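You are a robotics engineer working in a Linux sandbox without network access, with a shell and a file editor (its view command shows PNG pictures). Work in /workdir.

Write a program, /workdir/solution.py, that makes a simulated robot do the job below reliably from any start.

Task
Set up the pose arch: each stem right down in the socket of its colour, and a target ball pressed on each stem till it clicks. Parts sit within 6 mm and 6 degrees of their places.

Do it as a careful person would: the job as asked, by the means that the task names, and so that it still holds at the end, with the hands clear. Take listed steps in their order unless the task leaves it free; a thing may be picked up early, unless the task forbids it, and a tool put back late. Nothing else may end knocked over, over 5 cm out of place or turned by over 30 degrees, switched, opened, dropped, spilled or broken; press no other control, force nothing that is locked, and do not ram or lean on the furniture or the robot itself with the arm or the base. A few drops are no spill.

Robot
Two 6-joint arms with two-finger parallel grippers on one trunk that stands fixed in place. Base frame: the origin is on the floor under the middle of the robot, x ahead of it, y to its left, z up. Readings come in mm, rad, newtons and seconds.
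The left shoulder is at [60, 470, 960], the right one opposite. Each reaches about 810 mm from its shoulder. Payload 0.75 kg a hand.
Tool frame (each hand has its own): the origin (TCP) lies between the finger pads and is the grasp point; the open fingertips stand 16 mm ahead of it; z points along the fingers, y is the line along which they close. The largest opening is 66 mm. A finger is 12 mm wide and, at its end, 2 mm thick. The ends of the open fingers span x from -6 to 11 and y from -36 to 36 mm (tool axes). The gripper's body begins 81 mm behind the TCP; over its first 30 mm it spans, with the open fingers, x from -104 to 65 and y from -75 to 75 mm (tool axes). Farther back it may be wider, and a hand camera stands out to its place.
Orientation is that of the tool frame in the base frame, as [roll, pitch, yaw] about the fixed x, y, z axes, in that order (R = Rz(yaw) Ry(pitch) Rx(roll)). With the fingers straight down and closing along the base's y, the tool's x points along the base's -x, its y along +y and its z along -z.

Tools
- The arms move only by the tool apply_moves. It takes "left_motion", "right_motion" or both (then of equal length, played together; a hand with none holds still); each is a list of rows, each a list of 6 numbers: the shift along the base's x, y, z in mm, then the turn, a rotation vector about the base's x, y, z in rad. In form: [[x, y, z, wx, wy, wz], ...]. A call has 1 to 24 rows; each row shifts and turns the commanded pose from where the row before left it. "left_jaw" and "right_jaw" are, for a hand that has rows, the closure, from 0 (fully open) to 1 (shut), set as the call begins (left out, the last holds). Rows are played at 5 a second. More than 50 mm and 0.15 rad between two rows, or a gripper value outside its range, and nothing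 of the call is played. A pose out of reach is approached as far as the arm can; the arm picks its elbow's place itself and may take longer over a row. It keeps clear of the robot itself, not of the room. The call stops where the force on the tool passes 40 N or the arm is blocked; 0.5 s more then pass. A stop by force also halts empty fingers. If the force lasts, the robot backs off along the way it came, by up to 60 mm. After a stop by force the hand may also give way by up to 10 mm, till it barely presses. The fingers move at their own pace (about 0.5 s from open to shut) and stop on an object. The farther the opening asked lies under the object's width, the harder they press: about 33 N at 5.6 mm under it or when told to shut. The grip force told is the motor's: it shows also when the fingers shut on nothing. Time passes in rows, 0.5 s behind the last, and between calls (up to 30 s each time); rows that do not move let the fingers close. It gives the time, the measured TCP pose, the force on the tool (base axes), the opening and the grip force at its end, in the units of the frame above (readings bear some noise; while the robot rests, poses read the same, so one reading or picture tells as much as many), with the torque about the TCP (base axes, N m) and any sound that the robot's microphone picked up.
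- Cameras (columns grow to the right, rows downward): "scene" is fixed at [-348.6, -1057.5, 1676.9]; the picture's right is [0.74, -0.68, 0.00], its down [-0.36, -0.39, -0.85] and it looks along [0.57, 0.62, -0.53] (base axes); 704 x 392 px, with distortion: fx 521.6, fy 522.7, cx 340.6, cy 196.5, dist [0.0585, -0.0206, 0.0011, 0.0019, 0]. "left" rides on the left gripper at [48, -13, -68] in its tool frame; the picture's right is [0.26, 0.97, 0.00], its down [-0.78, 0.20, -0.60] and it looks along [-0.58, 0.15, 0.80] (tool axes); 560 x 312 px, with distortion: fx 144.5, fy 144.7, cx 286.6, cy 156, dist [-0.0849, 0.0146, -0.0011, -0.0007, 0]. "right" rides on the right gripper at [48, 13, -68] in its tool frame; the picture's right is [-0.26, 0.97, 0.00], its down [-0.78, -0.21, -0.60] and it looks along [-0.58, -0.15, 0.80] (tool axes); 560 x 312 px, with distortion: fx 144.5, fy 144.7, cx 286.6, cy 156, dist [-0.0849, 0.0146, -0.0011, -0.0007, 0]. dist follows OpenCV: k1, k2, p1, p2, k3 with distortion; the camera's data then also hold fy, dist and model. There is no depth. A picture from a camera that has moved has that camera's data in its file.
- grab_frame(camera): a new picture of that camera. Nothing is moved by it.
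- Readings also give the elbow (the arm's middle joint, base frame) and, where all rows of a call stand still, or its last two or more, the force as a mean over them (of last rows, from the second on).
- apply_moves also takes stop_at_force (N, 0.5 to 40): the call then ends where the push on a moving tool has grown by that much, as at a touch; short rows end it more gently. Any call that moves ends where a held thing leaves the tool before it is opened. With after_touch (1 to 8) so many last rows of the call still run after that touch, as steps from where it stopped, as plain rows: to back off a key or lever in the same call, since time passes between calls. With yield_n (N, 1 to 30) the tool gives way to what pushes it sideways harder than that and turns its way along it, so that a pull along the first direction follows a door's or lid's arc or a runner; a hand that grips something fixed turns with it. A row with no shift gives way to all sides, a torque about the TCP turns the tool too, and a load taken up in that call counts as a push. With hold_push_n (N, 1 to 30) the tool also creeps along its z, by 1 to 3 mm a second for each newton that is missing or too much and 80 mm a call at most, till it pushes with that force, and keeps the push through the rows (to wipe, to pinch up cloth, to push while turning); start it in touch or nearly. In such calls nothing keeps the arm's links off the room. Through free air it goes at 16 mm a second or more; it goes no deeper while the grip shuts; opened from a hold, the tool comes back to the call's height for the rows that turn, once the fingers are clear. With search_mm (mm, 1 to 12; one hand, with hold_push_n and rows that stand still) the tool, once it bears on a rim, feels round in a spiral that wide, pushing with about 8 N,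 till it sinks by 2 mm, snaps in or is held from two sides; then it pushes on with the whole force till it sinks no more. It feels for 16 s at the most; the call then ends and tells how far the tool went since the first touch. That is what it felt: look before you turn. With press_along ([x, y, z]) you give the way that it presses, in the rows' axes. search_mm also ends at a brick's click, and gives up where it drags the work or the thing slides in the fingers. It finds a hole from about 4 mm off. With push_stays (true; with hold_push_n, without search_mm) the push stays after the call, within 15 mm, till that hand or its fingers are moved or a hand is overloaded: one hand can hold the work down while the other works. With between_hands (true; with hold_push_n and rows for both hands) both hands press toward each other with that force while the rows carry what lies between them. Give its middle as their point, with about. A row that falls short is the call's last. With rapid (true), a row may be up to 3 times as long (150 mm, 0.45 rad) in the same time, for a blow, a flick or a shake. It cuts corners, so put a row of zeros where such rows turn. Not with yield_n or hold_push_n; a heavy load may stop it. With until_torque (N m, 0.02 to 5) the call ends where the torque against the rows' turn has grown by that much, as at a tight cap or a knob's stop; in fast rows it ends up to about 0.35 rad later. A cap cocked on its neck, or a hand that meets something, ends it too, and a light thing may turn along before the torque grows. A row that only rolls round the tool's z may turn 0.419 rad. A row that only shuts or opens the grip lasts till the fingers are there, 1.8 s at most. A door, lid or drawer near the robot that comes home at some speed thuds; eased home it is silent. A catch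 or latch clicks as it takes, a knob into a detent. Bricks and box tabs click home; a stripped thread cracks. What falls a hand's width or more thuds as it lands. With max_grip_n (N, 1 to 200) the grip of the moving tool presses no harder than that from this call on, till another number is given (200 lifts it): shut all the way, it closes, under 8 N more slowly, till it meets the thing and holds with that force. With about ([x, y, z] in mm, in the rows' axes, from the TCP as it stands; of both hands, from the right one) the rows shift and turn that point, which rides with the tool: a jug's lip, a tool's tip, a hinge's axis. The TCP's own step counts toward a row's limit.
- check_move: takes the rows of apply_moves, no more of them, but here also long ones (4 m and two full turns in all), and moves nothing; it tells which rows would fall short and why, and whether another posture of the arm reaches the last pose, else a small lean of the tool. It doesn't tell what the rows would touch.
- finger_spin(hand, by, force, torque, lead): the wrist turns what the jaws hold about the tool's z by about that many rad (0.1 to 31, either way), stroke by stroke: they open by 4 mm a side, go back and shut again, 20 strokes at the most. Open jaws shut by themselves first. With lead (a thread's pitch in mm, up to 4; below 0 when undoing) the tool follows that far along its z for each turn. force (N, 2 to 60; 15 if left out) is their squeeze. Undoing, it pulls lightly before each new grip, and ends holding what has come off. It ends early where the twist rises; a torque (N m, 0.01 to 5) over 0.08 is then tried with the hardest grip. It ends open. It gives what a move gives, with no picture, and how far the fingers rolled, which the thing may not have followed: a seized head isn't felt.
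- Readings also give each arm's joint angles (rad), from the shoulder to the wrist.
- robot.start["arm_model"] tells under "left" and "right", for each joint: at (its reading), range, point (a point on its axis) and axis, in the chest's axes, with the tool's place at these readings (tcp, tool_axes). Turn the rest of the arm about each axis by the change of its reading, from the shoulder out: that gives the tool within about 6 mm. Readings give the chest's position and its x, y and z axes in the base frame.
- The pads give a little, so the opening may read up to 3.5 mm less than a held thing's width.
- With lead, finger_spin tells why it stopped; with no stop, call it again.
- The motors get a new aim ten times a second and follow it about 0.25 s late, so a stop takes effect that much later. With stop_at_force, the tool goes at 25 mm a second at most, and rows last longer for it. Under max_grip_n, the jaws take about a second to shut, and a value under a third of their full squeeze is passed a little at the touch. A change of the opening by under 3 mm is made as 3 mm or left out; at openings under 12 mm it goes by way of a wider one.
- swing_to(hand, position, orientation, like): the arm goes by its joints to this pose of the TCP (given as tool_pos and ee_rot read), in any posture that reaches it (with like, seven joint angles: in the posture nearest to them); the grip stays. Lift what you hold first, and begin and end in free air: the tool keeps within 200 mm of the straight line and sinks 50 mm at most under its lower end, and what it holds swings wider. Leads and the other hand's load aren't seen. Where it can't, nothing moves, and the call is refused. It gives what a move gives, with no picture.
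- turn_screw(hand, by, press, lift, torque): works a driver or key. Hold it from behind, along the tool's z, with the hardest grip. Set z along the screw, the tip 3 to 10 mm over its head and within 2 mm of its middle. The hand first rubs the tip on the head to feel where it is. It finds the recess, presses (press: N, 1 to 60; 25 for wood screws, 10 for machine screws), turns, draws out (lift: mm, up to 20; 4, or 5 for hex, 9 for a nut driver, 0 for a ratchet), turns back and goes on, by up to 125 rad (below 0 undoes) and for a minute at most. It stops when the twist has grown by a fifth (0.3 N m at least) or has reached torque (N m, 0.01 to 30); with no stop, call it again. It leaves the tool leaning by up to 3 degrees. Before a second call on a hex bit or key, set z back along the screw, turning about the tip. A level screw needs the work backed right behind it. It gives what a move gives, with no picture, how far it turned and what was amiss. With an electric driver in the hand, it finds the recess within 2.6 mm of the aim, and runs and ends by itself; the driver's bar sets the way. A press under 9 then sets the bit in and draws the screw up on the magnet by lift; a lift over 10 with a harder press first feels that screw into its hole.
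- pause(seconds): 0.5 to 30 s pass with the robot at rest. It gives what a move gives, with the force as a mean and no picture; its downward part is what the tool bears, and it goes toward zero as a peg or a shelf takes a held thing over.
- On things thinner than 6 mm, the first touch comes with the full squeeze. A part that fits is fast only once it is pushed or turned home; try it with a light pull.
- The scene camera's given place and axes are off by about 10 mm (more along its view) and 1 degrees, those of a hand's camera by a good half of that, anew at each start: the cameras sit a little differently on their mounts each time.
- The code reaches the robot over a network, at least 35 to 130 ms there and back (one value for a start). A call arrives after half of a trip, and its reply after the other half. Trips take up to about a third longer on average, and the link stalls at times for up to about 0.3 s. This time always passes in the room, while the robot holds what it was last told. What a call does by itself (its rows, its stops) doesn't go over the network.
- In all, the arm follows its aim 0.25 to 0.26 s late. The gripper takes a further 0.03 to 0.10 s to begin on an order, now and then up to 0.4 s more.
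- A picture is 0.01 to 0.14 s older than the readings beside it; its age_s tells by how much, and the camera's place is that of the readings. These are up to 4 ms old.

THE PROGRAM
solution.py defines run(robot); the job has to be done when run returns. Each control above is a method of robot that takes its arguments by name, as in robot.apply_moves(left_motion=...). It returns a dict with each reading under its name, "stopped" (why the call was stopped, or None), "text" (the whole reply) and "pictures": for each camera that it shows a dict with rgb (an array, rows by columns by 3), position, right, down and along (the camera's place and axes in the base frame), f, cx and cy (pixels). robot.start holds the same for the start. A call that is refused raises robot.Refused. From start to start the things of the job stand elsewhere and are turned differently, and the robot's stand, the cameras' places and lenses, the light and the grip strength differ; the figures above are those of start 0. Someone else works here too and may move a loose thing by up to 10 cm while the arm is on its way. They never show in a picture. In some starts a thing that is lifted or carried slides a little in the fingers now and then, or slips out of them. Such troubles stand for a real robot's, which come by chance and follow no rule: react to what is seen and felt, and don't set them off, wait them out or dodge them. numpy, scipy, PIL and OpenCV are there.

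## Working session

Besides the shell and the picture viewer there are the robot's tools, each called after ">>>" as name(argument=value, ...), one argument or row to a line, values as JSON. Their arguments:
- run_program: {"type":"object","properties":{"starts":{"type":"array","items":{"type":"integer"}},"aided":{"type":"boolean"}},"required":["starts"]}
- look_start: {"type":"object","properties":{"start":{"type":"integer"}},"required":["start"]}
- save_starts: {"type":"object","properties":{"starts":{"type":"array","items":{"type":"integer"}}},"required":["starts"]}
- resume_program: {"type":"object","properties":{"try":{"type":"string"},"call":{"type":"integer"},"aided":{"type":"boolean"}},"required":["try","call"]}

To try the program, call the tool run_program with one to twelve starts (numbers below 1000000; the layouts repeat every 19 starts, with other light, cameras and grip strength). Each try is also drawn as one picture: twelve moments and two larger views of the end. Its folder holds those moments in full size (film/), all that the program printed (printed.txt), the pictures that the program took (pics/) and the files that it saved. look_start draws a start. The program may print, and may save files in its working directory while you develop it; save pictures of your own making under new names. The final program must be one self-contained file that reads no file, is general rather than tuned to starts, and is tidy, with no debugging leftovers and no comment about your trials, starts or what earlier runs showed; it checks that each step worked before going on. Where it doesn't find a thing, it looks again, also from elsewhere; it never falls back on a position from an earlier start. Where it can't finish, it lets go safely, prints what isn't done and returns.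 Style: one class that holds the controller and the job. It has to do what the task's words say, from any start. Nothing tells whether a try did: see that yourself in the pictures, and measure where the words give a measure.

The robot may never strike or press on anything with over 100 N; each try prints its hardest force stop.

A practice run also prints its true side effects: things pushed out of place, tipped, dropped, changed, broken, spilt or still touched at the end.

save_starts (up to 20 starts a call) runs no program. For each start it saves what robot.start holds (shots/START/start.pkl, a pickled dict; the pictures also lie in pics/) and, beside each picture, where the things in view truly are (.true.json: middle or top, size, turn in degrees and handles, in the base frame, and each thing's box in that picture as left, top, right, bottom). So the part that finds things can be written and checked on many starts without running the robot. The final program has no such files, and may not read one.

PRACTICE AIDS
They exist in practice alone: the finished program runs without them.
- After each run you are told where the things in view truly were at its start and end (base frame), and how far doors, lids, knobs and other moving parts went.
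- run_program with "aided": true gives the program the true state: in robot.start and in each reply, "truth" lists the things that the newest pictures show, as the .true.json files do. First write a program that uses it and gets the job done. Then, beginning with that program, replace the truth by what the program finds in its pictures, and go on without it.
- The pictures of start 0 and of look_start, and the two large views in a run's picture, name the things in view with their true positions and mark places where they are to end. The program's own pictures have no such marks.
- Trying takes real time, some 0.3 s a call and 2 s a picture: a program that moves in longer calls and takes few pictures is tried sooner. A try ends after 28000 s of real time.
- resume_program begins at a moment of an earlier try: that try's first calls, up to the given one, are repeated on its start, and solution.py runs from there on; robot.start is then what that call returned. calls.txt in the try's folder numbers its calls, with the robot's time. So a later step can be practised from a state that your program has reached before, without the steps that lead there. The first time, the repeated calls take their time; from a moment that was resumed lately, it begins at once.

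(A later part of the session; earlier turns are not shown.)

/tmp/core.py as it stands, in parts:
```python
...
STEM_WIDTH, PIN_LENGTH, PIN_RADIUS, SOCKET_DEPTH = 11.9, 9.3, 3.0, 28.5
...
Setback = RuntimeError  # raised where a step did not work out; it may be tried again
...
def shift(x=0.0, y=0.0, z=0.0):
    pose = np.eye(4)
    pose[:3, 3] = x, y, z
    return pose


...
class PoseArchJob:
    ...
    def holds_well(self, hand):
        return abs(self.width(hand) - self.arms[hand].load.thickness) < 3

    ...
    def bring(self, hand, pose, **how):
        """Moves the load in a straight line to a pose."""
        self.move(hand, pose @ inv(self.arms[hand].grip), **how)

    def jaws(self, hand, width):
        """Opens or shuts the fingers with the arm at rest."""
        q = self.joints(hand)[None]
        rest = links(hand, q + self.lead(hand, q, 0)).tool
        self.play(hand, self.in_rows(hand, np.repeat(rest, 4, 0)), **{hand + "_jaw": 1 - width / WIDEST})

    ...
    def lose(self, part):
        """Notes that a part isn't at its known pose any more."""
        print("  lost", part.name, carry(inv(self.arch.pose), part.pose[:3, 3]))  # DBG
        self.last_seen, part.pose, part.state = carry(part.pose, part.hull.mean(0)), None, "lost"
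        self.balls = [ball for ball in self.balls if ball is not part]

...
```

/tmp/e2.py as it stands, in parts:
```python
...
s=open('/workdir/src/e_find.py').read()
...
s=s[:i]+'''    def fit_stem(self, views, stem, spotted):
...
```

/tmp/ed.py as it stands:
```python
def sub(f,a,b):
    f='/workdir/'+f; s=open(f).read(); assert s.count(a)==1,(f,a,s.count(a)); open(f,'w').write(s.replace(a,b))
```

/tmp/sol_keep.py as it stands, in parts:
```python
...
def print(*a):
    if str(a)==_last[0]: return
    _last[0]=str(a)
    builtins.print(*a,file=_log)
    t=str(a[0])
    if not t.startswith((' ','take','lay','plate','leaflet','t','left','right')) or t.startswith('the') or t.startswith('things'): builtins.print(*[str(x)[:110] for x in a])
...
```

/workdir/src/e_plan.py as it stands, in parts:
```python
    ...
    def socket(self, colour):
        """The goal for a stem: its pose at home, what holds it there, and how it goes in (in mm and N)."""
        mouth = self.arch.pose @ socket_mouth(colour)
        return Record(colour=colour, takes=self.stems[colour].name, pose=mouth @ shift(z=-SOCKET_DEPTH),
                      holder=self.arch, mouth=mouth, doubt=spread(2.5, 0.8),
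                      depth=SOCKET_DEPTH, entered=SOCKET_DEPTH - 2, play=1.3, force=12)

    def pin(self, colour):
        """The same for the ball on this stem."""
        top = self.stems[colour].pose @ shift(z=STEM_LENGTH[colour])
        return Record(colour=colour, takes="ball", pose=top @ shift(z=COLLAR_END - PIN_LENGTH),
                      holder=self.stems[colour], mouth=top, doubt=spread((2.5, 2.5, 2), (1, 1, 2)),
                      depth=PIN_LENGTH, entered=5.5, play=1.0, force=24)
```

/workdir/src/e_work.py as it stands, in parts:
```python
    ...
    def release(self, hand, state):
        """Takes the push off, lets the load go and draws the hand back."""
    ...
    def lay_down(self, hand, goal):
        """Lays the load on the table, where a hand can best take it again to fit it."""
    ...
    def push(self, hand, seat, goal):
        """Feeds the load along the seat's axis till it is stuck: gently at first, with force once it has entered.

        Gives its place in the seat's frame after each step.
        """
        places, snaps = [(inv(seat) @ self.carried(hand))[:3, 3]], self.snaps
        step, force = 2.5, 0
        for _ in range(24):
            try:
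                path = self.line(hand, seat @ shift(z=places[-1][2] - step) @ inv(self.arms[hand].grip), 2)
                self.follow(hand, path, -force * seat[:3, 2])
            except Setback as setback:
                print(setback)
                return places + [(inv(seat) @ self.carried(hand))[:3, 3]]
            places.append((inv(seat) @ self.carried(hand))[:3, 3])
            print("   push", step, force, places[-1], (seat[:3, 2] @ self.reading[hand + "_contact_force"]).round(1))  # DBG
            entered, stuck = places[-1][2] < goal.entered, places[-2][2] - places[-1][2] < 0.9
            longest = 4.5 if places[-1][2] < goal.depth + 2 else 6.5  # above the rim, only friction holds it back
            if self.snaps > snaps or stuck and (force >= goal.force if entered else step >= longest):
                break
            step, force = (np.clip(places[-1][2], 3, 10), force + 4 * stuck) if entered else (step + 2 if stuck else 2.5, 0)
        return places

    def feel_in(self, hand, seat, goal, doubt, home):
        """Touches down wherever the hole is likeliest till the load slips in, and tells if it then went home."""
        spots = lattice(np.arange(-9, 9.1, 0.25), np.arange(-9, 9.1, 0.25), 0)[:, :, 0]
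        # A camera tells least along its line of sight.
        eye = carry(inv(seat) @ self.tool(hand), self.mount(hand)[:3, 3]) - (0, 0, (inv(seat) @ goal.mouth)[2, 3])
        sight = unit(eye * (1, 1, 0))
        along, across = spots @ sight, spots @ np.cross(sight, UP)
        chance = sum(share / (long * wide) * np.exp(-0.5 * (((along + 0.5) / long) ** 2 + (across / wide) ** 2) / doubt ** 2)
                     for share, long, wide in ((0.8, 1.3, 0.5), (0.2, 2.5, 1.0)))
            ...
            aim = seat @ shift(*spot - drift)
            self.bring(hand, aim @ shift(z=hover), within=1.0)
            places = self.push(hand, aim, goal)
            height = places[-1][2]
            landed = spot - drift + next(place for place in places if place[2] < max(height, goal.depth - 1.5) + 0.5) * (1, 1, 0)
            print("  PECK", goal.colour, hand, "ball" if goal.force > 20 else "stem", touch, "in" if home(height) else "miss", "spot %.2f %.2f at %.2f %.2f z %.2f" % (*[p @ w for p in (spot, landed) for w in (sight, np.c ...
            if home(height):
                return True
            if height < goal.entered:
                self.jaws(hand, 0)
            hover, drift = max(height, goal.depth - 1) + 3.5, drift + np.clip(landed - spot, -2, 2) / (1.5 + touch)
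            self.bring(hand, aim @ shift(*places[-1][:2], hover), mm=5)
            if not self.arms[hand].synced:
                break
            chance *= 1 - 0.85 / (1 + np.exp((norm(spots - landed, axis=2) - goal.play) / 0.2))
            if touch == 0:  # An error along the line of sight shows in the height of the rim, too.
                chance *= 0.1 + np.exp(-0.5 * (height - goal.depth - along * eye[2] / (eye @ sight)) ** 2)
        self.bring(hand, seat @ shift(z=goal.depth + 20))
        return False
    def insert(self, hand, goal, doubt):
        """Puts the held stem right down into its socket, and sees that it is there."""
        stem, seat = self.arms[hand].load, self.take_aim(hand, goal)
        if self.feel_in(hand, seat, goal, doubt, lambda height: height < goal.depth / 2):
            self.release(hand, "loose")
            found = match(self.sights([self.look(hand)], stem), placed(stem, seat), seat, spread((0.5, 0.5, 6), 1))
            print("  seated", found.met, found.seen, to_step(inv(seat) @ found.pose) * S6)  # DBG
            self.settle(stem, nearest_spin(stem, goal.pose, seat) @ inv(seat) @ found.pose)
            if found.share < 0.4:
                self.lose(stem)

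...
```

```bash
cd /workdir; cat > /tmp/r26.py <<'E'
import glob,re,sys,numpy as np
R=[]
for f in sorted(glob.glob('/workdir/runs/0[23][0-9]_*/log.txt')):
    n=int(f.split('/')[-2][:3])
    if n<28: continue
    seq=[]
    for l in open(f):
        if l.startswith('   push'):
            t=l.replace('[',' ').replace(']',' ').split()
            seq.append([float(x) for x in t[1:7]])
        elif 'PECK' in l:
            t=l.split(); R.append((f.split('/')[-2],t[1],t[2],t[3],t[5],np.array(seq))); seq=[]
for kind in ('stem','ball'):
    I=[r for r in R if r[3]==kind and r[4]=='in' and len(r[5])>1]
    z=np.array([r[5][-1,4] for r in I]); zb=np.array([r[5][-2,4] for r in I]); lat=np.array([np.linalg.norm(r[5][:,2:4],axis=1).max() for r in I]); F=np.array([r[5][-1,1] for r in I])
    P=[0,1,5,50,95,99,100]
    print(kind,len(I),'final z',np.percentile(z,P).round(1),'before',np.percentile(zb,P).round(1),'lat',np.percentile(lat,P).round(1),'F',np.unique(F,return_counts=True))
    M=[r for r in R if r[3]==kind and r[4]!='in' and len(r[5])]
    print(' miss',len(M),np.sort([r[5][-1,4] for r in M]).round(1)[:25], 'lat',np.percentile([np.linalg.norm(r[5][:,2:4],axis=1).max() for r in M],P).round(1))
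    if kind=='ball':
        for r in M:
            if r[5][-1,1]>0: print(r[:3],' '.join('%d:%.1f(%.1f,%.1f)'%(s[1],s[4],s[2],s[3]) for s in r[5][-8:]))
        for r in I:
            if r[5][-1,1]>16 or r[5][-2,4]<1: print('IN',r[:3],' '.join('%d:%.1f(%.1f,%.1f)'%(s[1],s[4],s[2],s[3]) for s in r[5][-7:]))
E
python3 /tmp/r26.py | cut -c1-260 | head -60
```

```text
stem 199 final z [-51.6  -4.4  -1.9   0.1   1.8   2.9   3.7] before [-21.9  -4.3  -1.9   0.2   2.    3.4   3.8] lat [ 0.9  1.1  1.2  2.   5.   8.2 41.5] F (array([12.]), array([199]))
 miss 83 [16.8 26.6 26.6 26.6 26.7 26.7 26.7 26.7 26.7 26.8 26.8 26.8 26.9 27.
 27.1 27.1 27.2 27.2 27.2 27.2 27.2 27.4 27.5 27.6 27.7] lat [ 1.   1.1  1.3  3.1  8.2 11.3 12.8]
ball 196 final z [-2.5 -1.8 -1.5 -0.5  0.4  0.8  1. ] before [-1.8 -0.8 -0.5  0.5  1.5  2.   2.6] lat [0.5 0.7 1.  2.2 4.8 6.4 8. ] F (array([ 8., 12., 16., 20., 24., 28.]), array([  2, 125,  62,   4,   2,   1]))
 miss 519 [-85.5 -26.9  -1.3  -1.2  -1.1  -1.1  -1.   -1.   -0.7  -0.7  -0.4   0.6
   0.8   2.    2.2   3.5   6.1   6.5   6.7   6.8   6.8   7.    7.4   7.4
   7.5] lat [ 0.3  0.5  0.8  2.3  5.3 10.4 20.7]
('032_start381', 'yellow', 'right') 0:2.7(0.5,1.6) 0:2.6(0.5,1.6) 4:1.8(1.5,-0.8) 8:0.8(1.9,-2.5) 8:0.8(1.9,-2.8) 12:0.3(2.1,-2.9) 16:-0.2(2.3,-3.0) 20:-0.4(2.8,-3.7)
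('032_start381', 'yellow', 'right') 0:2.2(0.9,-0.7) 0:2.1(1.1,-0.5) 4:1.4(2.0,-2.4) 8:0.2(2.6,-3.1) 8:-0.1(1.9,-3.1) 12:-0.6(2.6,-4.0) 16:-0.8(2.9,-4.3) 20:-1.1(3.0,-4.6)
('032_start389', 'purple', 'right') 0:6.4(1.7,2.7) 0:3.7(1.8,1.1) 0:2.4(1.6,-0.2) 0:2.2(2.1,-0.1) 4:1.5(0.5,0.8) 8:1.4(0.4,1.5) 12:1.1(-0.1,0.7) 16:0.6(-0.5,0.5)
('035_start2005', 'green', 'right') 0:3.4(0.2,0.0) 0:3.3(0.7,-0.1) 4:3.0(0.6,-0.1) 8:2.9(1.2,-0.1) 12:2.7(0.8,-0.5) 16:2.5(-0.2,0.4) 20:2.5(0.9,-0.6) 24:2.2(1.1,-0.9)
('035_start2005', 'green', 'right') 0:4.0(0.2,1.3) 0:3.3(1.1,0.4) 4:3.0(0.7,-0.2) 8:2.6(0.7,0.3) 12:2.4(0.9,0.2) 16:2.4(0.7,0.4) 20:2.1(0.8,0.2) 24:2.0(0.7,0.2)
('035_start2005', 'green', 'right') 0:2.9(-0.1,0.4) 0:2.9(0.7,0.7) 4:2.5(0.8,0.6) 8:1.8(0.6,-0.6) 12:1.6(1.5,-1.3) 16:1.7(-0.7,0.6) 20:0.9(0.9,-1.0) 24:0.8(-0.7,0.0)
('036_start571', 'purple', 'right') 0:-3.0(1.0,-2.1) 4:-3.3(0.9,-0.3) 8:-4.6(1.6,-0.1) 8:-4.7(1.4,-0.1) 12:-5.8(0.9,0.2) 12:-5.9(1.0,0.7) 16:-6.7(0.6,0.9) 20:-26.9(-10.9,4.9)
('036_start573', 'red', 'left') 0:6.0(0.8,-1.7) 0:5.4(2.1,-2.0) 4:5.4(0.7,-1.9) 8:5.0(1.5,-1.4) 12:4.8(0.5,-0.9) 16:4.5(-0.3,1.3) 20:4.0(-0.1,1.6) 24:3.5(0.5,1.6)
('036_start582', 'green', 'right') 0:0.1(-0.1,0.0) 0:-0.2(-0.0,0.1) 4:-0.6(0.3,0.6) 8:-0.8(0.7,0.5) 12:-0.8(0.7,0.2) 16:-0.9(0.8,0.1) 20:-1.0(0.8,-0.2) 24:-0.7(0.9,-1.2)
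('036_start582', 'green', 'right') 0:-0.2(0.1,-0.4) 0:-0.3(0.3,-0.3) 4:-0.5(0.5,-0.0) 8:-0.6(0.6,-0.8) 12:-0.7(0.7,-0.6) 16:-0.9(1.0,-0.0) 20:-0.5(1.0,-1.9) 24:-0.7(1.4,-1.5)
('036_start582', 'green', 'right') 0:-0.3(0.7,-0.6) 0:-0.4(0.9,-0.2) 4:-0.6(1.1,-0.5) 8:-0.7(1.5,-0.6) 12:-0.6(0.4,-1.7) 16:-0.8(0.8,-1.2) 20:-0.9(1.5,-1.1) 24:-1.2(1.5,-1.2)
('036_start582', 'green', 'right') 0:-0.4(-0.1,-0.5) 0:-0.5(0.1,-0.1) 4:-1.0(0.6,0.3) 8:-1.0(0.4,-0.1) 12:-0.9(1.1,-0.7) 16:-0.7(0.2,-1.4) 20:-0.9(0.6,-1.6) 24:-1.0(0.7,-1.4)
('036_start582', 'green', 'right') 0:-0.6(-0.1,-0.4) 0:-0.6(0.3,-0.1) 4:-0.6(0.5,-0.2) 8:-0.7(0.6,-0.2) 12:-0.8(0.7,-0.6) 16:-1.0(0.9,0.2) 20:-1.0(1.0,-2.4) 24:-1.1(1.2,-1.1)
('036_start582', 'green', 'right') 0:-0.4(0.1,-0.6) 0:-0.5(0.7,0.5) 4:-0.7(1.0,0.4) 8:-0.8(1.0,-0.0) 12:-0.9(1.1,0.1) 16:-0.7(1.2,-0.4) 20:-0.8(1.2,-0.5) 24:-1.0(1.5,-0.8)
('036_start582', 'green', 'right') 0:0.0(0.9,-0.1) 0:-0.5(1.0,0.0) 4:-0.7(1.1,-0.1) 8:-0.8(1.1,-0.1) 12:-0.9(1.5,-0.5) 16:-0.9(0.8,-1.3) 20:-1.1(1.4,-1.4) 24:-1.3(1.8,-1.4)
('036_start582', 'green', 'right') 24:-64.1(8.9,-1.4) 24:-66.7(8.3,-1.1) 24:-68.8(8.9,-0.8) 24:-71.7(8.5,-0.8) 24:-77.5(8.5,-0.5) 24:-83.5(8.6,-0.3) 24:-84.8(8.8,-0.3) 24:-85.5(9.0,-0.3)
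IN ('029_start12', 'blue', 'right') 0:8.2(0.3,-0.2) 0:4.2(-0.3,0.5) 0:1.3(0.0,1.8) 0:1.1(0.0,1.9) 4:0.7(0.2,0.8) 8:0.5(0.3,0.6) 12:-0.6(0.1,0.5)
IN ('029_start12', 'yellow', 'right') 0:10.0(0.5,0.4) 0:6.5(0.1,0.3) 0:2.0(-0.5,1.1) 0:1.8(1.0,0.4) 4:1.4(0.9,-0.8) 8:0.8(1.3,-2.3) 12:-0.1(1.3,-2.4)
IN ('029_start12', 'purple', 'right') 0:3.6(0.4,-0.1) 0:1.7(0.6,-0.7) 0:1.6(0.7,-1.2) 4:0.6(1.2,-0.5) 4:0.6(0.9,-0.8) 8:0.5(2.1,0.6) 12:-0.7(1.9,0.2)
IN ('029_start12', 'red', 'left') 0:5.7(0.3,0.7) 0:3.6(-0.5,0.4) 0:1.2(0.4,0.2) 0:0.9(1.1,-0.1) 4:0.4(0.5,-1.2) 8:0.2(-0.7,-0.8) 12:-0.9(-1.1,-1.3)
IN ('029_start15', 'green', 'right') 0:8.5(-0.5,-0.3) 0:5.2(-0.5,-0.1) 0:1.1(-0.4,0.4) 0:1.1(-0.2,0.7) 4:0.5(0.1,-0.6) 8:0.0(0.4,0.8) 12:-1.0(0.4,-0.1)
IN ('029_start15', 'blue', 'right') 0:4.8(-1.1,0.2) 0:1.0(-0.9,1.9) 0:0.8(-0.7,2.2) 4:0.2(0.4,0.9) 8:0.2(0.4,0.6) 12:0.1(-0.2,1.4) 16:-0.9(-0.3,0.3)
IN ('029_start15', 'yellow', 'right') 0:7.6(0.4,1.2) 0:4.0(-0.0,1.0) 0:1.7(-0.0,0.6) 0:1.9(0.8,0.2) 4:1.0(1.4,-1.6) 8:0.4(1.3,-2.0) 12:-0.9(1.4,-3.0)
IN ('029_start16', 'green', 'right') 0:4.2(0.1,0.0) 0:0.5(0.5,0.2) 0:0.5(0.7,0.6) 4:0.4(0.8,0.3) 8:0.2(0.7,0.2) 12:-0.5(0.5,-0.8) 16:-1.3(0.4,-0.0)
IN ('029_start16', 'blue', 'right') 0:4.1(-0.6,-0.3) 0:1.1(-0.2,-0.2) 0:0.9(1.1,1.2) 4:0.6(1.1,1.7) 8:0.2(0.7,0.8) 12:0.2(0.8,0.8) 16:-1.1(0.8,0.6)
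IN ('029_start16', 'yellow', 'right') 0:5.5(0.1,0.1) 0:2.3(-0.2,-0.0) 0:2.3(0.3,0.1) 4:0.8(1.0,-1.3) 4:0.7(1.1,-1.6) 8:0.4(1.8,-2.4) 12:-0.9(1.9,-3.6)
IN ('029_start16', 'purple', 'right') 0:7.5(0.5,-1.1) 0:5.2(0.7,-0.8) 0:1.4(1.1,-1.2) 0:1.1(1.7,-1.0) 4:0.6(1.4,-0.7) 8:0.1(0.9,-0.2) 12:-0.8(0.5,1.0)
IN ('029_start16', 'red', 'left') 0:6.4(0.9,0.1) 0:3.7(0.5,0.5) 0:1.4(1.1,0.7) 0:1.3(1.9,0.6) 4:1.1(1.4,-0.6) 8:0.8(1.1,-0.6) 12:-0.2(0.4,-0.7)
IN ('029_start17', 'green', 'right') 0:4.4(-0.4,0.3) 0:1.9(-0.4,0.4) 0:1.9(-0.3,0.5) 4:1.6(0.3,0.5) 8:1.2(0.2,-0.1) 12:0.8(0.2,0.0) 16:-0.1(0.2,-0.4)
IN ('029_start17', 'blue', 'right') 0:5.6(-0.3,0.2) 0:3.3(-0.4,0.1) 0:1.2(-0.3,0.4) 0:1.1(0.8,1.7) 4:0.8(1.5,1.8) 8:0.5(1.2,1.7) 12:-0.6(0.6,0.7)
IN ('029_start17', 'yellow', 'right') 0:4.5(-0.2,1.1) 0:1.9(0.3,0.6) 0:0.9(0.3,0.9) 0:0.9(0.3,0.9) 4:0.3(1.3,-0.9) 8:-0.0(1.4,-2.2) 12:-0.8(1.4,-2.5)
IN ('029_start17', 'purple', 'right') 0:8.2(0.5,-1.1) 0:5.8(0.1,-0.8) 0:2.8(-0.1,-0.1) 0:1.9(1.6,-1.1) 4:1.4(1.4,0.7) 8:0.9(2.2,0.7) 12:0.2(2.1,1.4)
IN ('029_start17', 'red', 'left') 0:7.7(-0.1,0.7) 0:4.8(0.2,0.1) 0:1.4(0.9,0.5) 0:1.3(1.4,0.3) 4:1.0(0.6,-0.7) 8:0.5(0.3,-2.0) 12:-0.6(0.1,-2.3)
IN ('029_start5', 'blue', 'right') 0:4.0(-0.6,0.6) 0:1.5(0.4,1.4) 0:1.4(0.3,2.4) 4:0.7(0.3,0.7) 8:0.5(0.5,2.1) 12:0.5(0.3,0.6) 16:-0.5(0.5,0.7)
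IN ('029_start5', 'purple', 'right') 0:7.9(1.1,0.5) 0:2.7(0.4,0.8) 0:0.4(1.3,0.2) 0:0.3(2.6,0.2) 4:-0.2(1.2,-0.1) 8:-0.5(2.1,1.9) 12:-1.2(-0.2,0.7)
IN ('029_start5', 'red', 'left') 0:5.0(0.1,-0.3) 0:1.8(1.1,0.3) 0:1.6(1.9,0.5) 4:0.9(1.2,-0.0) 8:0.0(-0.1,-1.2) 8:0.1(0.2,-1.3) 12:-1.0(0.2,-0.7)
IN ('031_start190', 'green', 'right') 0:4.4(-0.1,0.5) 0:1.1(-0.4,0.2) 0:1.2(-0.3,0.0) 4:0.9(-0.7,0.1) 8:0.7(0.0,0.7) 12:0.7(-0.3,-0.8) 16:-0.6(1.1,0.0)
IN ('031_start190', 'blue', 'right') 0:1.3(-0.8,2.0) 0:1.1(-0.8,2.2) 4:0.1(-0.7,2.0) 4:0.4(-0.3,2.9) 8:-0.3(-0.5,1.3) 12:-0.3(-0.5,1.4) 16:-1.6(-0.8,1.2)
IN ('031_start190', 'yellow', 'right') 0:8.6(0.1,-0.3) 0:3.1(-1.1,-0.1) 0:1.5(-0.2,0.2) 0:1.4(0.6,-0.2) 4:0.7(0.6,-1.2) 8:0.5(2.1,-2.6) 12:-0.6(2.4,-5.9)
IN ('031_start190', 'purple', 'right') 0:4.3(0.2,-1.5) 0:2.4(1.3,-1.2) 0:1.9(2.1,-1.2) 4:0.8(0.1,-0.3) 4:0.6(1.3,0.1) 8:-0.1(1.2,0.4) 12:-1.6(0.5,0.6)
IN ('031_start190', 'red', 'left') 0:4.4(0.4,-1.8) 0:2.2(1.1,-3.0) 0:2.2(2.3,-1.5) 4:1.5(1.9,-2.1) 8:0.3(0.6,-1.4) 8:0.4(1.0,-2.6) 12:-0.3(1.3,-2.2)
IN ('031_start193', 'blue', 'right') 0:4.6(-0.6,-0.2) 0:1.1(-0.8,0.2) 0:1.0(-0.8,1.4) 4:0.7(-0.4,0.2) 8:0.3(-0.6,0.6) 12:0.2(0.2,0.1) 16:-0.7(0.4,0.1)
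IN ('031_start193', 'purple', 'right') 0:6.1(-0.2,0.7) 0:3.7(-1.0,0.6) 0:1.3(0.4,1.2) 0:1.2(0.8,1.0) 4:0.8(0.1,1.2) 8:0.3(0.1,2.2) 12:0.1(-0.6,2.0)
IN ('031_start193', 'red', 'left') 0:6.4(0.4,-0.5) 0:4.0(0.3,-0.3) 0:1.5(0.8,0.2) 0:1.4(0.8,-0.5) 4:1.1(0.9,-0.4) 8:0.5(-0.0,-1.3) 12:-0.2(-0.1,0.1)
IN ('031_start196', 'yellow', 'right') 0:7.9(0.1,0.1) 0:5.1(0.3,-0.1) 0:1.6(0.2,0.7) 0:1.5(0.1,0.7) 4:1.0(0.4,-0.3) 8:0.7(1.5,-1.8) 12:-0.2(1.1,-1.9)
IN ('031_start196', 'purple', 'right') 0:7.2(0.3,-1.1) 0:4.6(0.1,-1.1) 0:1.6(0.9,-0.9) 0:1.5(1.7,-1.2) 4:1.0(1.1,-0.8) 8:0.7(0.1,0.3) 12:0.0(-0.3,1.5)
IN ('031_start196', 'red', 'left') 0:6.2(-0.1,0.9) 0:4.8(-0.2,0.7) 0:1.9(0.5,0.3) 0:1.7(0.8,0.1) 4:1.2(0.2,-0.9) 8:0.7(0.1,-1.0) 12:-0.3(-0.8,-1.4)
IN ('031_start197', 'blue', 'right') 0:5.0(-0.3,0.0) 0:1.3(0.1,-0.1) 0:0.9(-0.0,0.4) 4:0.6(-0.2,0.6) 8:0.5(-0.2,1.2) 12:0.4(0.2,0.4) 16:-0.6(0.3,0.3)
IN ('031_start197', 'yellow', 'right') 0:6.2(-0.4,0.3) 0:3.9(0.0,0.4) 0:1.7(-0.0,0.6) 0:1.7(0.0,0.4) 4:1.1(1.2,-1.4) 8:0.7(1.2,-1.7) 12:-0.2(1.4,-2.2)
IN ('031_start197', 'red', 'left') 0:4.6(0.0,1.3) 0:2.2(1.5,1.4) 0:2.1(2.0,1.2) 4:1.6(1.5,-0.3) 8:0.5(1.3,-0.7) 8:0.4(1.3,-1.1) 12:-0.5(0.7,-0.4)
IN ('031_start198', 'green', 'right') 0:2.5(-0.0,-0.3) 0:1.6(0.6,0.6) 0:1.6(0.6,0.6) 4:1.4(0.9,0.8) 8:1.2(0.6,-0.4) 12:1.0(0.4,0.5) 16:-0.1(0.3,0.2)
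IN ('031_start198', 'blue', 'right') 0:7.2(-0.9,-0.8) 0:4.2(-0.9,-0.7) 0:1.8(0.2,-2.5) 0:1.5(0.4,-2.0) 4:1.1(1.0,-1.4) 8:0.6(1.0,-0.9) 12:-0.5(0.6,-0.4)
IN ('031_start198', 'yellow', 'right') 0:3.5(0.3,-0.8) 0:1.3(0.4,0.3) 0:1.0(0.0,-0.6) 4:0.6(-0.4,-0.2) 8:0.9(1.0,-5.2) 12:0.0(1.6,-5.3) 16:-1.4(1.5,-7.9)
```

```bash
cd /workdir; cat src/e_find.py; cat > /tmp/r27.py <<'E'
import glob,re,sys,numpy as np
R=[]
for f in sorted(glob.glob('/workdir/runs/0[23][0-9]_*/log.txt')):
    n=int(f.split('/')[-2][:3])
    if n<28: continue
    g=[];ball=False;last=None
    for l in open(f):
        if l.startswith('take'): g=[]; ball=l.split()[1]=='ball'; last=None
        elif l.startswith('  grip'): g.append(float(l.split()[1]))
        elif 'PECK' in l and ball:
            t=l.split()
            if last is None: last=[f.split('/')[-2],t[1],t[2],list(g),0,False]; R.append(last)
            last[4]+=1; last[5]|=t[5]=='in'
s=np.array([r[3][-1] for r in R]); n=np.array([r[4] for r in R])
for a,b in ((0,.4),(.4,.5),(.5,.6),(.6,.7),(.7,.8),(.8,1.1)):
    m=(s>=a)&(s<b); print(a,b,m.sum(),'pecks mean %.1f'%n[m].mean() if m.any() else '',(n[m]>6).sum())
for r in R:
    if r[4]>8 or not r[5]: print(r)
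E
python3 /tmp/r27.py | cut -c1-200 | head -40
```

```text
    # --- finding loose parts

    def nearer_hand(self, point):
        return "left" if point[1] > self.arch.pose[1, 3] + 30 else "right"

    def look_at(self, point, distance, toward):
        """A picture of a point, taken about this way; none if no hand gets there."""
        for hand in sorted(SIDES, key=lambda hand: hand != self.nearer_hand(point)):
            posture = self.viewpoint(hand, point, distance, toward)
            if posture is not None and self.arms[hand].load is None:
                self.travel(hand, posture)
                return [self.look(hand)]
        return []

    def sweep(self, near, count):
        """Yields up to so many pictures of the table, from one place after another, beginning near a point."""
        points = [carry(self.arch.pose, (x, y, BALL_RADIUS)) for x in (-190, -20) for y in range(-420, 451, 145)]
        points.sort(key=lambda point: norm(point - near))
        for toward, point in list(product(((0, 0, -1), (0.7, 0, -1)), points))[:count]:
            yield from self.look_at(point, 250, toward)

    def circle(self, point, distance):
        """Pictures of a point from three sides."""
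        return [view for toward in ((0.45, 0.5, -1), (0.45, -0.5, -1), (-0.45, 0, -1))
                for view in self.look_at(point, distance, toward)]

    def notice_balls(self, view):
        """Notes the balls in a picture that aren't known yet, and tells if there are any."""
        eye, before = view.pose[:3, 3], len(self.balls)
        for place, merit in ball_candidates(view, self.table, self.blockers(view, self.balls)):
            known = [norm(np.cross(ball.pose[:3, 3] - eye, unit(place - eye))) for ball in self.balls if ball.state != "held"]
            if merit > 0.72 and min(known, default=np.inf) > BALL_RADIUS and angle(eye - place, UP) < 55:
                self.balls.append(new_ball(place))
                print("  noticed", carry(inv(self.arch.pose), place), merit)  # DBG
        return len(self.balls) > before

    def orient(self, ball, view, centre):
        """Adds what a picture shows of a resting ball's collar to what is known of it, and gives its axis."""
        ball.evidence = ball.evidence + collar_evidence(view, centre, WAYS)
        lowest = centre[2] - self.table + COLLAR_END * WAYS[:, 2] - COLLAR_RADIUS * norm(WAYS[:, :2], axis=1)
        lying, standing = (np.exp(-0.5 * ((angle(WAYS, -UP) - tilt) / 4) ** 2) for tilt in (BALL_TILT, 0))
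        resting = 4 * (lying + standing * (centre[2] > self.table + 21)) - np.abs(lowest - np.clip(lowest, -3, 12))
        return -likeliest(WAYS, ball.evidence + resting)

    def examine(self, ball):
        """Sees just how a ball lies; forgets it if it isn't there."""
        views = self.circle(ball.pose[:3, 3], 140)
        centre = locate_sphere(views, ball.pose[:3, 3], (6, 6, 6))
        showing = [view for view in views if roundness(view, centre[None])[0] > 0.3]
        twins = [other for other in self.balls if other.state == "loose" and norm(other.pose[:3, 3] - centre) < 20]
        if len(showing) < 2 or twins:
            self.lose(ball)
        else:
            ball.evidence, ball.state = 0.0, "loose"
            for view in showing:
                ball.pose = pointing(centre, self.orient(ball, view, locate_sphere([view], centre, (1, 1, 1))))
            print("  examined", carry(inv(self.arch.pose), centre), "tilt", angle(ball.pose[:3, 2], UP).round(), "yaw", np.degrees(np.arctan2(-ball.pose[1, 2], -ball.pose[0, 2])).round(), len(showing), ball.evidence.max().round(1))  # DBG
        for view in views:
            self.notice_balls(view)

    def lose(self, part):
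        """Notes that a part isn't at its known pose any more."""
        print("  lost", part.name, carry(inv(self.arch.pose), part.pose[:3, 3]))  # DBG
        self.last_seen, part.pose, part.state = carry(part.pose, part.hull.mean(0)), None, "lost"
        self.balls = [ball for ball in self.balls if ball is not part]

    def find_balls(self):
        """Makes sure of how the loose balls lie, and looks for those that are missing."""
        views, bare = self.sweep(self.last_seen, 28), sum(not stem.crowned for stem in self.stems.values())
        while True:
            glimpsed = [ball for ball in self.balls if ball.state == "glimpsed"]
            if glimpsed:
                self.examine(glimpsed[0])
            elif len(self.balls) >= bare - self.balls_gone:
                return
            elif (view := next(views, None)) is None:
                self.balls_gone = bare - len(self.balls)
            else:
                self.notice_balls(view)

    def spot_stem(self, views, stem):
        """The resting pose that best lays a stem on its colour in these pictures; None if they don't show it."""
        socket = Record(solids=[solid(carry(socket_mouth(stem.colour), box(28, 28, (-46, 2))))], pose=self.arch.pose)
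        length, layers, poses = STEM_LENGTH[stem.colour] - PIN_LENGTH, [], np.zeros((0, 4, 4))
        for view in views:
            # The colour says little in front of things that have it too, and its lack little where things may hide it.
            says, denies = (0.2 + 0.8 * mask_out(view, things) for things in (
                [socket, self.leaflet], self.obstacles([self.platform, self.leaflet, stem])))
            layers.append(view.unmasked * np.where(view.colours[stem.colour] > 0.5, says, -denies))
            pixels = np.argwhere(layers[-1] > 0.5)[:, ::-1]
            if len(pixels) > 20:
                poses = np.vstack([poses, resting_poses(view, pixels, length, self.table)])
        if len(poses) == 0:
            return None
        points, merit, most = carry(poses, box(7, 7, np.linspace(2, length - 2, 9))), 0, 0
        for view, layer in zip(views, layers):
            pixels = project(view, points)
            says = sample(layer, pixels) * in_frame(view, pixels)
            size = np.minimum(norm(np.ptp(pixels, axis=1), axis=1), 150)
            merit, most = merit + size * says.mean(1), most + size * np.maximum(np.abs(says).mean(1), 0.5)
        best = np.argmax(merit * (1 + 0.1 * (np.abs(poses[:, 2, 2]) < 0.001)))
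        print("  spot", stem.name, len(views), (merit[best] / most[best]).round(2), merit[best].round(), carry(inv(self.arch.pose) @ poses[best], [(0, 0, 0), (0, 0, length)]).ravel())  # DBG
        return poses[best] if merit[best] > max(0.5 * most[best], 12) else None

    def fit_stem(self, views, stem, spotted):
        """Fits a spotted stem to the pictures, with its pin at the end whose middle shows no colour."""
        shoulder, flat = STEM_LENGTH[stem.colour] - PIN_LENGTH, abs(spotted[2, 2]) < 0.001
        middle, fits = spotted @ shift(z=shoulder / 2), []
        for way, roll in product((0, 180), (0,) if flat else (0, 45)):
            found = match(self.sights(views, stem), placed(stem, middle @ turn("x", way) @ turn("z", roll) @ shift(z=-shoulder / 2)),
                          middle, spread((1, 3, 5), (4, 1, 1)) if flat else spread((3, 3, 5), (5, 5, 15)))
            pin, body = carry(found.pose, np.outer(shoulder + np.arange(1, 4), UP)), Record(solids=stem.solids[:1], pose=found.pose)
            coloured = sum(painted(view, stem.colour, pin, [body])[1].sum() for view in views)
            fits.append((found.share + 0.3 * found.met[1] / (found.seen[1] + 5) - 0.03 * coloured, found))
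            print("  fit", way, roll, found.met, found.seen, coloured, round(fits[-1][0], 2))  # DBG
        return max(fits, key=lambda pair: pair[0])[1]

    def find_stem(self, stem):
        """Looks all over the table for a stem that has gone from its place."""
        for view in self.sweep(self.last_seen, 28):
            views, spotted = [view], self.spot_stem([view], stem)
            if spotted is not None:
                views += self.circle(carry(spotted, stem.spine[5]), 190)
                spotted = self.spot_stem(views, stem)
            if spotted is not None:
                for end, inward in ((0, 1), (10, -1)):
                    views += self.look_at(carry(spotted, stem.spine[end]), 140, inward * spotted[:3, 2] - 1.01 * UP)
                found = self.fit_stem(views, stem, spotted)
                if found.share > 0.5:
                    return self.settle(stem, found.pose)

    def rested(self, part, pose):
        """The same pose, raised if the part would reach into the table."""
        return shift(z=max(0, self.table - carry(pose, part.hull)[:, 2].min())) @ pose

    def settle(self, stem, pose):
        """Notes where a stem has come to rest."""
        home = self.socket(stem.colour).pose
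        foot, top = carry(inv(home) @ pose, [(0, 0, 0), (0, 0, 60)])
        stem.pose, stem.state = self.rested(stem, pose), "loose"
        if foot[2] < 4 and norm(foot[:2]) < 6 and norm(top[:2]) < 6:
            sag = from_step(np.r_[0, 0, 0, np.radians(STEM_LEAN) * unit(np.cross(home[2, :3], UP))])
            stem.pose, stem.state = home @ shift(z=SOCKET_DEPTH / 2) @ sag @ shift(z=-SOCKET_DEPTH / 2), "seated"

    def locate(self, views, part):
        """Where pictures show a part that should be about at its known pose; None if it isn't there."""
        if part.colour is None:
            centre = locate_sphere(views, part.pose[:3, 3], (4, 4, len(views)))
            axes = [self.orient(part, view, centre) for view in views]
            return pointing(centre, axes[-1]) if roundness(views[0], centre[None])[0] > 0.25 else None
        if part.state == "racked":
            found = self.sight(views[0], self.rack, spread(2.5, 0.8))
            pose = part.pose if found is None else found.pose @ rack_cup(part.colour)
            in_sight, shown = painted(views[0], part.colour, carry(pose, part.spine[:-2]), self.blockers(views[0], [part]))
            return pose if 2 * shown.sum() >= in_sight.sum() else None
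        pivot = shift(*carry(part.pose, part.spine.mean(0)))
        found = match(self.sights(views, part), part, pivot, spread((5, 5, len(views)), (1, 1, 8)))
        print("  locate", found.met, found.seen)  # DBG
        return found.pose if found.share > 0.5 and found.count > 15 else None

    def inspect(self, stem):
        """Looks whether a stem still stands right down in its socket."""
        socket = self.socket(stem.colour)
        views = self.look_at(carry(stem.pose, stem.spine[7]), 190, (1, 0, -0.8))
        if views:
            arch = match(self.sights(views, self.arch), self.arch, socket.mouth, spread(4, 1))
            seat = arch.pose @ inv(self.arch.pose) @ stem.pose
            found = match(self.sights(views, stem), placed(stem, seat), seat, spread((0.5, 0.5, 6), 1.5))
            print("  inspect", stem.name, arch.share, found.met, found.seen, to_step(inv(seat) @ found.pose) * S6)  # DBG
            self.settle(stem, stem.pose @ inv(seat) @ found.pose)
            if found.met[0] < 0.3 * found.seen[0]:
                self.lose(stem)
0 0.4 0  0
0.4 0.5 1 pecks mean 1.0 0
0.5 0.6 12 pecks mean 6.7 3
0.6 0.7 26 pecks mean 6.6 9
0.7 0.8 88 pecks mean 3.0 10
0.8 1.1 75 pecks mean 2.7 5
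['031_start198', 'purple', 'right', [0.8, 0.83], 12, True]
['031_start203', 'purple', 'right', [0.84, 0.83], 24, False]
['031_start208', 'green', 'right', [0.68, 0.72], 11, True]
['031_start208', 'blue', 'right', [0.55, 0.51], 21, True]
['032_start381', 'yellow', 'right', [0.51, 0.63], 24, False]
['032_start383', 'blue', 'right', [0.65, 0.91], 20, True]
['032_start383', 'yellow', 'right', [0.53, 0.65], 22, True]
['032_start383', 'red', 'left', [0.77, 0.78], 11, True]
['032_start389', 'purple', 'right', [0.54, 0.74], 17, True]
['033_start389', 'purple', 'right', [0.63, 0.77], 9, True]
['033_start389', 'red', 'left', [0.61, 0.73], 10, True]
['035_start2000', 'blue', 'right', [0.7, 0.76], 9, True]
['035_start2004', 'yellow', 'left', [0.6, 0.6], 24, False]
['035_start2005', 'green', 'right', [0.63, 0.6], 19, True]
['035_start2005', 'blue', 'right', [0.6, 0.54], 10, True]
['036_start571', 'purple', 'right', [0.74, 0.47], 1, False]
['036_start574', 'purple', 'right', [0.56, 0.64], 10, True]
['036_start582', 'green', 'right', [0.49, 0.66], 19, False]
['036_start584', 'green', 'right', [0.63, 0.78], 9, True]
['036_start584', 'purple', 'right', [0.55, 0.59], 24, False]
```

```bash
cd /workdir; rm -rf /tmp/src_bak7; cp -r src /tmp/src_bak7; cat > /tmp/e1.py <<'E'
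import sys; sys.path.insert(0,'/tmp')
from ed import sub
sub('src/e_work.py','''            if self.snaps > snaps or stuck and (force >= goal.force if entered else step >= longest):
                break
''','''            astray = places[-1][2] < goal.too_deep or not self.holds_well(hand)
            if self.snaps > snaps or astray or stuck and (force >= goal.force if entered else step >= longest):
                break
''')
sub('src/e_work.py','''            if height < goal.entered:
                self.jaws(hand, 0)
            hover, drift''','''            if height < goal.entered or not self.holds_well(hand):
                self.back_out(hand, aim @ shift(*places[-1][:2], goal.depth + 20), goal)
                return False
            hover, drift''')
sub('src/e_work.py','''    def feel_in(self''','''    def back_out(self, hand, above, goal):
        """Gives up on a load that isn't held as it seems to be, so that it can be taken anew."""
        part = self.arms[hand].load
        if not self.holds_well(hand):  # The fingers may have shut on what the load was to go onto.
            self.release(hand, "lost")
            self.lose(part)
            raise Setback("the %s has jumped out of the grip" % part.name)
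        self.jaws(hand, 0)
        self.bring(hand, above, mm=5)
        self.lay_down(hand, goal)

    def feel_in(self''')
sub('src/e_work.py','lambda height: height < goal.depth / 2):','lambda height: goal.too_deep < height < goal.depth / 2):')
sub('src/e_plan.py','entered=SOCKET_DEPTH - 2, play=1.3','entered=SOCKET_DEPTH - 2, too_deep=-8, play=1.3')
sub('src/e_plan.py','entered=5.5, play=1.0','entered=5.5, too_deep=-3, play=1.0')
E
python3 /tmp/e1.py; python3 - <<'E'
import glob,numpy as np
for f in sorted(glob.glob('/workdir/runs/0[23][0-9]_*/log.txt')):
    if int(f.split('/')[-2][:3])<28: continue
    L=open(f).read().split('\n')
    for i,l in enumerate(L):
        if 'PECK' in l and ' stem ' in l:
            t=l.split(); z=float(t[t.index('z')+1])
            if (t[5]=='in' and (z<-2.5 or z>3)) or (t[5]=='miss' and z<26.5): print(f.split('/')[-2],l[:90],'|',L[i+1][:80])
E
```

```text
029_start15   PECK yellow left stem 0 in spot -0.55 0.11 at -1.22 1.18 z -3.12 slope 1.30 113 |   seated [20. 11.] [29. 16.] [ 0.01 -0.07 -0.25  0.95 -0.38  0.09]
032_start380   PECK green left stem 0 in spot -0.49 -0.09 at -1.20 0.18 z 3.71 slope 0.61 84 |   seated [39.  4.] [42.  7.] [ 0.06 -0.18 -0.15 -0.1   0.15  0.21]
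032_start383   PECK purple right stem 0 miss spot -0.50 0.06 at -0.06 -1.39 z 16.83 slope 1.21 503 |    #504 text: stops so far: 1, the hardest at 44 N
032_start383   PECK purple right stem 1 in spot -0.99 0.11 at -0.97 0.97 z -73.38 slope 1.21 519 |    #520 text: stops so far: 2, the hardest at 44 N
032_start385   PECK red left stem 0 in spot -0.49 -0.09 at -0.25 0.58 z -2.72 slope 1.18 172 |   seated [15. 12.] [21. 13.] [ 0.05  0.22 -0.85 -0.33  0.31 -0.02]
036_start582   PECK green right stem 0 in spot -0.50 0.07 at -0.60 -0.07 z -4.27 slope 0.91 1353 |   seated [27. 10.] [38. 10.] [-0.   -0.36  0.02 -0.17  0.47  0.12]
036_start587   PECK yellow left stem 0 in spot -0.55 0.12 at -0.43 -0.04 z -9.49 slope 1.29 259 |   seated [23. 16.] [29. 17.] [ 0.22 -0.47 -0.93 -1.47  0.09  0.46]
```

```bash
cd /workdir; sed -i 's/too_deep=-8/too_deep=-14/' src/e_plan.py; n=$(grep -n "z 16.83" runs/032_start383/log.txt | cut -d: -f1); sed -n "$((n-22)),$((n+3))p" runs/032_start383/log.txt | cut -c1-170; echo; n=$(grep -n "FAULT drop green" runs/036_start574/log.txt | head -1| cut -d: -f1); sed -n "$((n-3)),$((n+40))p" runs/036_start574/log.txt | cut -c1-170
```

```text
   #490 text: stops so far: 1, the hardest at 44 N
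   #491 text: stops so far: 1, the hardest at 44 N
  aim 290.0 293.0 [-0.31  0.13 -0.41  0.55 -0.1  -0.17]
   #493 text: stops so far: 1, the hardest at 44 N
   #494 text: stops so far: 1, the hardest at 44 N
   #495 text: stops so far: 1, the hardest at 44 N
   #496 text: stops so far: 1, the hardest at 44 N
   push 2.5 0 [-0.49 -0.68 28.91] 4.4
   #497 text: stops so far: 1, the hardest at 44 N
   push 2.5 0 [-0.6  -1.39 25.51] 4.4
   #498 text: stops so far: 1, the hardest at 44 N
   push 10.0 0 [-1.21  1.5  19.86] 8.0
   #499 text: stops so far: 1, the hardest at 44 N
   push 10.0 0 [-0.48  3.34 19.19] 17.8
   #500 text: stops so far: 1, the hardest at 44 N
   push 10.0 4 [ 2.72  2.43 18.99] 18.3
   #501 text: stops so far: 1, the hardest at 44 N
   push 10.0 8 [ 6.    1.47 18.37] 22.0
   #502 text: stops so far: 1, the hardest at 44 N
   push 10.0 12 [ 8.17  2.14 17.16] 28.6
   #503 text: stops so far: 1, the hardest at 44 N
   push 10.0 12 [ 8.82  2.02 16.83] 26.4
  PECK purple right stem 0 miss spot -0.50 0.06 at -0.06 -1.39 z 16.83 slope 1.21 503
   #504 text: stops so far: 1, the hardest at 44 N
   #505 text: stops so far: 1, the hardest at 44 N
   #506 text: stops so far: 1, the hardest at 44 N

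  change [ 1.43 -0.53  1.15  0.19  0.01  0.35]
  width 11.0 29.5
  grip 0.88 [ 0.1   0.16 -0.02 -0.3  -1.14  0.69] 
FAULT drop green stem [-139.  201.  113.] 76
FAULT stop
  aim 104.0 134.0 [ 0.54 -0.56  1.39  0.12 -0.25 -0.44]
  grip 0.23 [ 2.49 -0.39  1.36 -0.02  2.21 -0.34] SLID
  aim 246.0 401.0 [ 0.27 -0.15  0.17  0.37 -0.64 -0.21]
  aim 317.0 527.0 [ 0.25 -0.07  0.38  0.28 -0.55 -0.19]
   push 2.5 0 [-0.94 -1.31 47.25] -2.2
   push 4.5 0 [ 1.08 -0.78 46.99] 8.3
   push 6.5 0 [ 2.52 -1.26 46.4 ] 7.7
  PECK green right stem 0 miss spot -0.49 0.08 at -3.18 -0.77 z 46.40 slope 0.88 92
   push 2.5 0 [-0.51 -1.15 50.18] 1.3
   push 4.5 0 [ 0.14 -0.69 46.41] 4.4
   push 2.5 0 [ 1.12 -0.33 46.4 ] 4.3
   push 4.5 0 [ 1.81 -0.67 46.08] 5.7
   push 6.5 0 [ 3.13 -0.71 45.57] 5.6
  PECK green right stem 1 miss spot -0.25 0.04 at -2.00 0.45 z 45.57 slope 0.88 101
   push 2.5 0 [-0.46  0.95 43.88] 3.4
   push 2.5 0 [-0.39  0.71 43.87] 1.3
   push 4.5 0 [ 1.85  0.82 43.21] 6.0
   push 6.5 0 [ 1.34  1.14 37.09] 4.2
   push 2.5 0 [ 1.77  1.17 36.97] 4.7
   push 4.5 0 [ 2.34  0.66 36.67] 5.6
   push 6.5 0 [ 3.64  0.59 36.13] 7.1
  PECK green right stem 2 miss spot 0.25 -0.04 at -1.10 1.57 z 36.13 slope 0.88 114
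   push 2.5 0 [ 2.89  1.65 40.1 ] 4.3
   push 4.5 0 [ 3.09  1.24 39.91] 4.7
   push 6.5 0 [ 4.28  1.29 39.67] 6.1
  PECK green right stem 3 miss spot 0.49 -0.08 at 0.81 2.09 z 39.67 slope 0.88 127
   push 2.5 0 [ 0.6   1.19 40.83] 3.9
   push 2.5 0 [ 1.44  0.4  40.41] 2.7
   push 4.5 0 [ 2.42  1.   40.08] 4.6
   push 6.5 0 [ 2.85  1.26 39.97] 6.8
  PECK green right stem 4 miss spot 0.45 -0.33 at 1.57 -0.15 z 39.97 slope 0.88 138
   push 2.5 0 [-0.02  0.74 40.63] 3.3
   push 4.5 0 [ 0.98  0.49 40.29] 4.8
   push 6.5 0 [ 3.82  2.19 39.07] 6.4
   push 2.5 0 [ 3.91  3.09 38.98] 4.3
   push 4.5 0 [ 4.18  0.9  38.89] 4.6
   push 6.5 0 [ 4.69  1.41 38.75] 6.7
  PECK green right stem 5 miss spot -0.33 -0.45 at -1.49 1.83 z 38.75 slope 0.88 154
   push 2.5 0 [ 0.13  1.49 40.59] 4.7
```

```bash
cd /workdir; python3 - <<'E'
import glob,numpy as np
H={'stem':[],'ball':[]}
for f in sorted(glob.glob('/workdir/runs/0[23][0-9]_*/log.txt')):
    if int(f.split('/')[-2][:3])<28: continue
    for l in open(f):
        if 'PECK' in l and ' miss ' in l:
            t=l.split(); H[t[3]].append((float(t[t.index('z')+1]),f.split('/')[-2],t[1]))
for k,d in (('stem',28.5),('ball',9.3)):
    z=np.array([h[0] for h in H[k]])-d
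    print(k,np.percentile(z,[5,25,50,75,90,95,99]).round(1))
    from collections import Counter
    print(Counter((h[1],h[2]) for h in H[k] if h[0]-d>5))
E
n=$(grep -n "FAULT drop green" runs/036_start574/log.txt | head -1| cut -d: -f1); sed -n "$((n+40)),$((n+400))p" runs/036_start574/log.txt | grep -v "push\|#" | head -40 | cut -c1-150
```

```text
stem [-1.8 -1.2  0.8  6.1 10.8 11.5 17.2]
Counter({('033_start381', 'green'): 12, ('036_start574', 'green'): 12})
ball [-1.8 -0.9 -0.5 -0.   0.6  5.2 86.2]
Counter({('032_start381', 'yellow'): 18, ('032_start389', 'purple'): 6, ('031_start190', 'green'): 2, ('031_start198', 'purple'): 1})
  PECK green right stem 6 miss spot -0.33 -0.45 at 0.53 0.69 z 39.86 slope 0.88 163
  PECK green right stem 7 miss spot -0.61 -0.66 at -2.21 2.09 z 38.64 slope 0.88 171
  PECK green right stem 8 miss spot -0.61 -0.66 at -1.86 0.29 z 39.48 slope 0.88 182
  PECK green right stem 9 miss spot -0.40 -0.95 at -0.33 0.13 z 39.74 slope 0.88 190
  PECK green right stem 10 miss spot 3.29 -0.02 at 1.71 2.13 z 40.53 slope 0.88 203
  PECK green right stem 11 miss spot 3.29 -0.02 at 2.13 0.50 z 41.24 slope 0.88 213
lay green stem right [-215.    -35.     19.9    46.59  173.88    0.  ] 215
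take green stem right [  58.35    0.     41.95   -0.   -123.01   -0.  ] [0.64 0.85 1.4  0.6  1.24 0.86] 226
  locate [0. 3.] [172.  12.]
  lost green stem [-267.28   -4.49   13.8 ]
things near the green stem aren't where they were
  spot green stem 1 0.25 19.0 [-340.43   86.42    5.95 -278.3    -9.99    5.95]
  spot green stem 1 0.14 10.0 [-272.19 -111.72   11.57 -313.86   -7.55   35.41]
  spot green stem 1 -0.5 -8.0 [-269.94  220.53   17.17 -246.01  260.78  121.88]
  spot green stem 1 -0.55 -13.0 [-271.37  323.86    6.63 -258.35  379.42  106.12]
  spot green stem 1 0.22 16.0 [-273.35 -111.4    10.88 -333.39  -15.49   29.66]
  spot green stem 1 -0.2 -15.0 [-353.32 -249.85    7.83 -339.33 -139.97   37.62]
  spot green stem 1 -0.46 -11.0 [-332.29  135.67    2.46 -326.69  158.71  114.68]
  spot green stem 1 0.06 5.0 [-343.35 -234.38    9.14 -406.13 -322.96   46.14]
  spot green stem 1 -0.22 -9.0 [-345.37  239.56   11.91 -353.28  130.94   47.9 ]
  spot green stem 1 -0.47 -17.0 [-358.1   345.47   11.15 -340.47  408.07  105.64]
take yellow stem left [  49.67    0.     52.67   -0.   -135.01   -0.  ] [-0.02  0.45  2.07 -1.14  0.95  2.31] 356
  change [ 1.57  3.53 -1.22 -0.11 -0.56  0.33]
  width 11.0 28.6
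  grip 0.81 [-0.43 -0.03 -0.3  -0.16  0.22 -0.16] 
  aim 150.0 158.0 [ 1.52  0.01  2.45 -0.44  0.36 -0.  ]
  grip 0.78 [-0.06  0.02  0.17 -0.3   0.11 -0.2 ] 
  aim 388.0 433.0 [ 0.79 -0.28  1.9  -0.56  0.04 -0.09]
  aim 529.0 591.0 [ 0.73 -0.14  1.77 -0.61  0.06 -0.04]
  PECK yellow left stem 0 in spot -0.49 -0.08 at -0.72 -0.01 z -2.13 slope 1.07 396
  seated [20.  8.] [31. 11.] [-0.12  0.12 -0.66  1.04 -1.   -0.49]
take red stem left [  38.56    0.     56.79   -0.   -145.01   -0.  ] [-0.82  0.89  1.09  0.32  1.65 -2.51] 400
  change [ 0.58  0.23  1.56 -0.34  0.23  0.5 ]
  width 11.0 28.7
  grip 0.85 [-0.19 -0.   -0.28  0.6  -0.34 -0.72] 
FAULT drop red stem [-140.  246.   90.] 414
FAULT stop
  lost red stem [-137.5   245.48   50.27]
  spot red stem 1 0.45 33.0 [-142.04  250.74   53.01 -137.83  183.64   85.55]
  spot red stem 1 0.97 27.0 [-141.27  245.97    5.08 -141.27  245.97   79.78]
```

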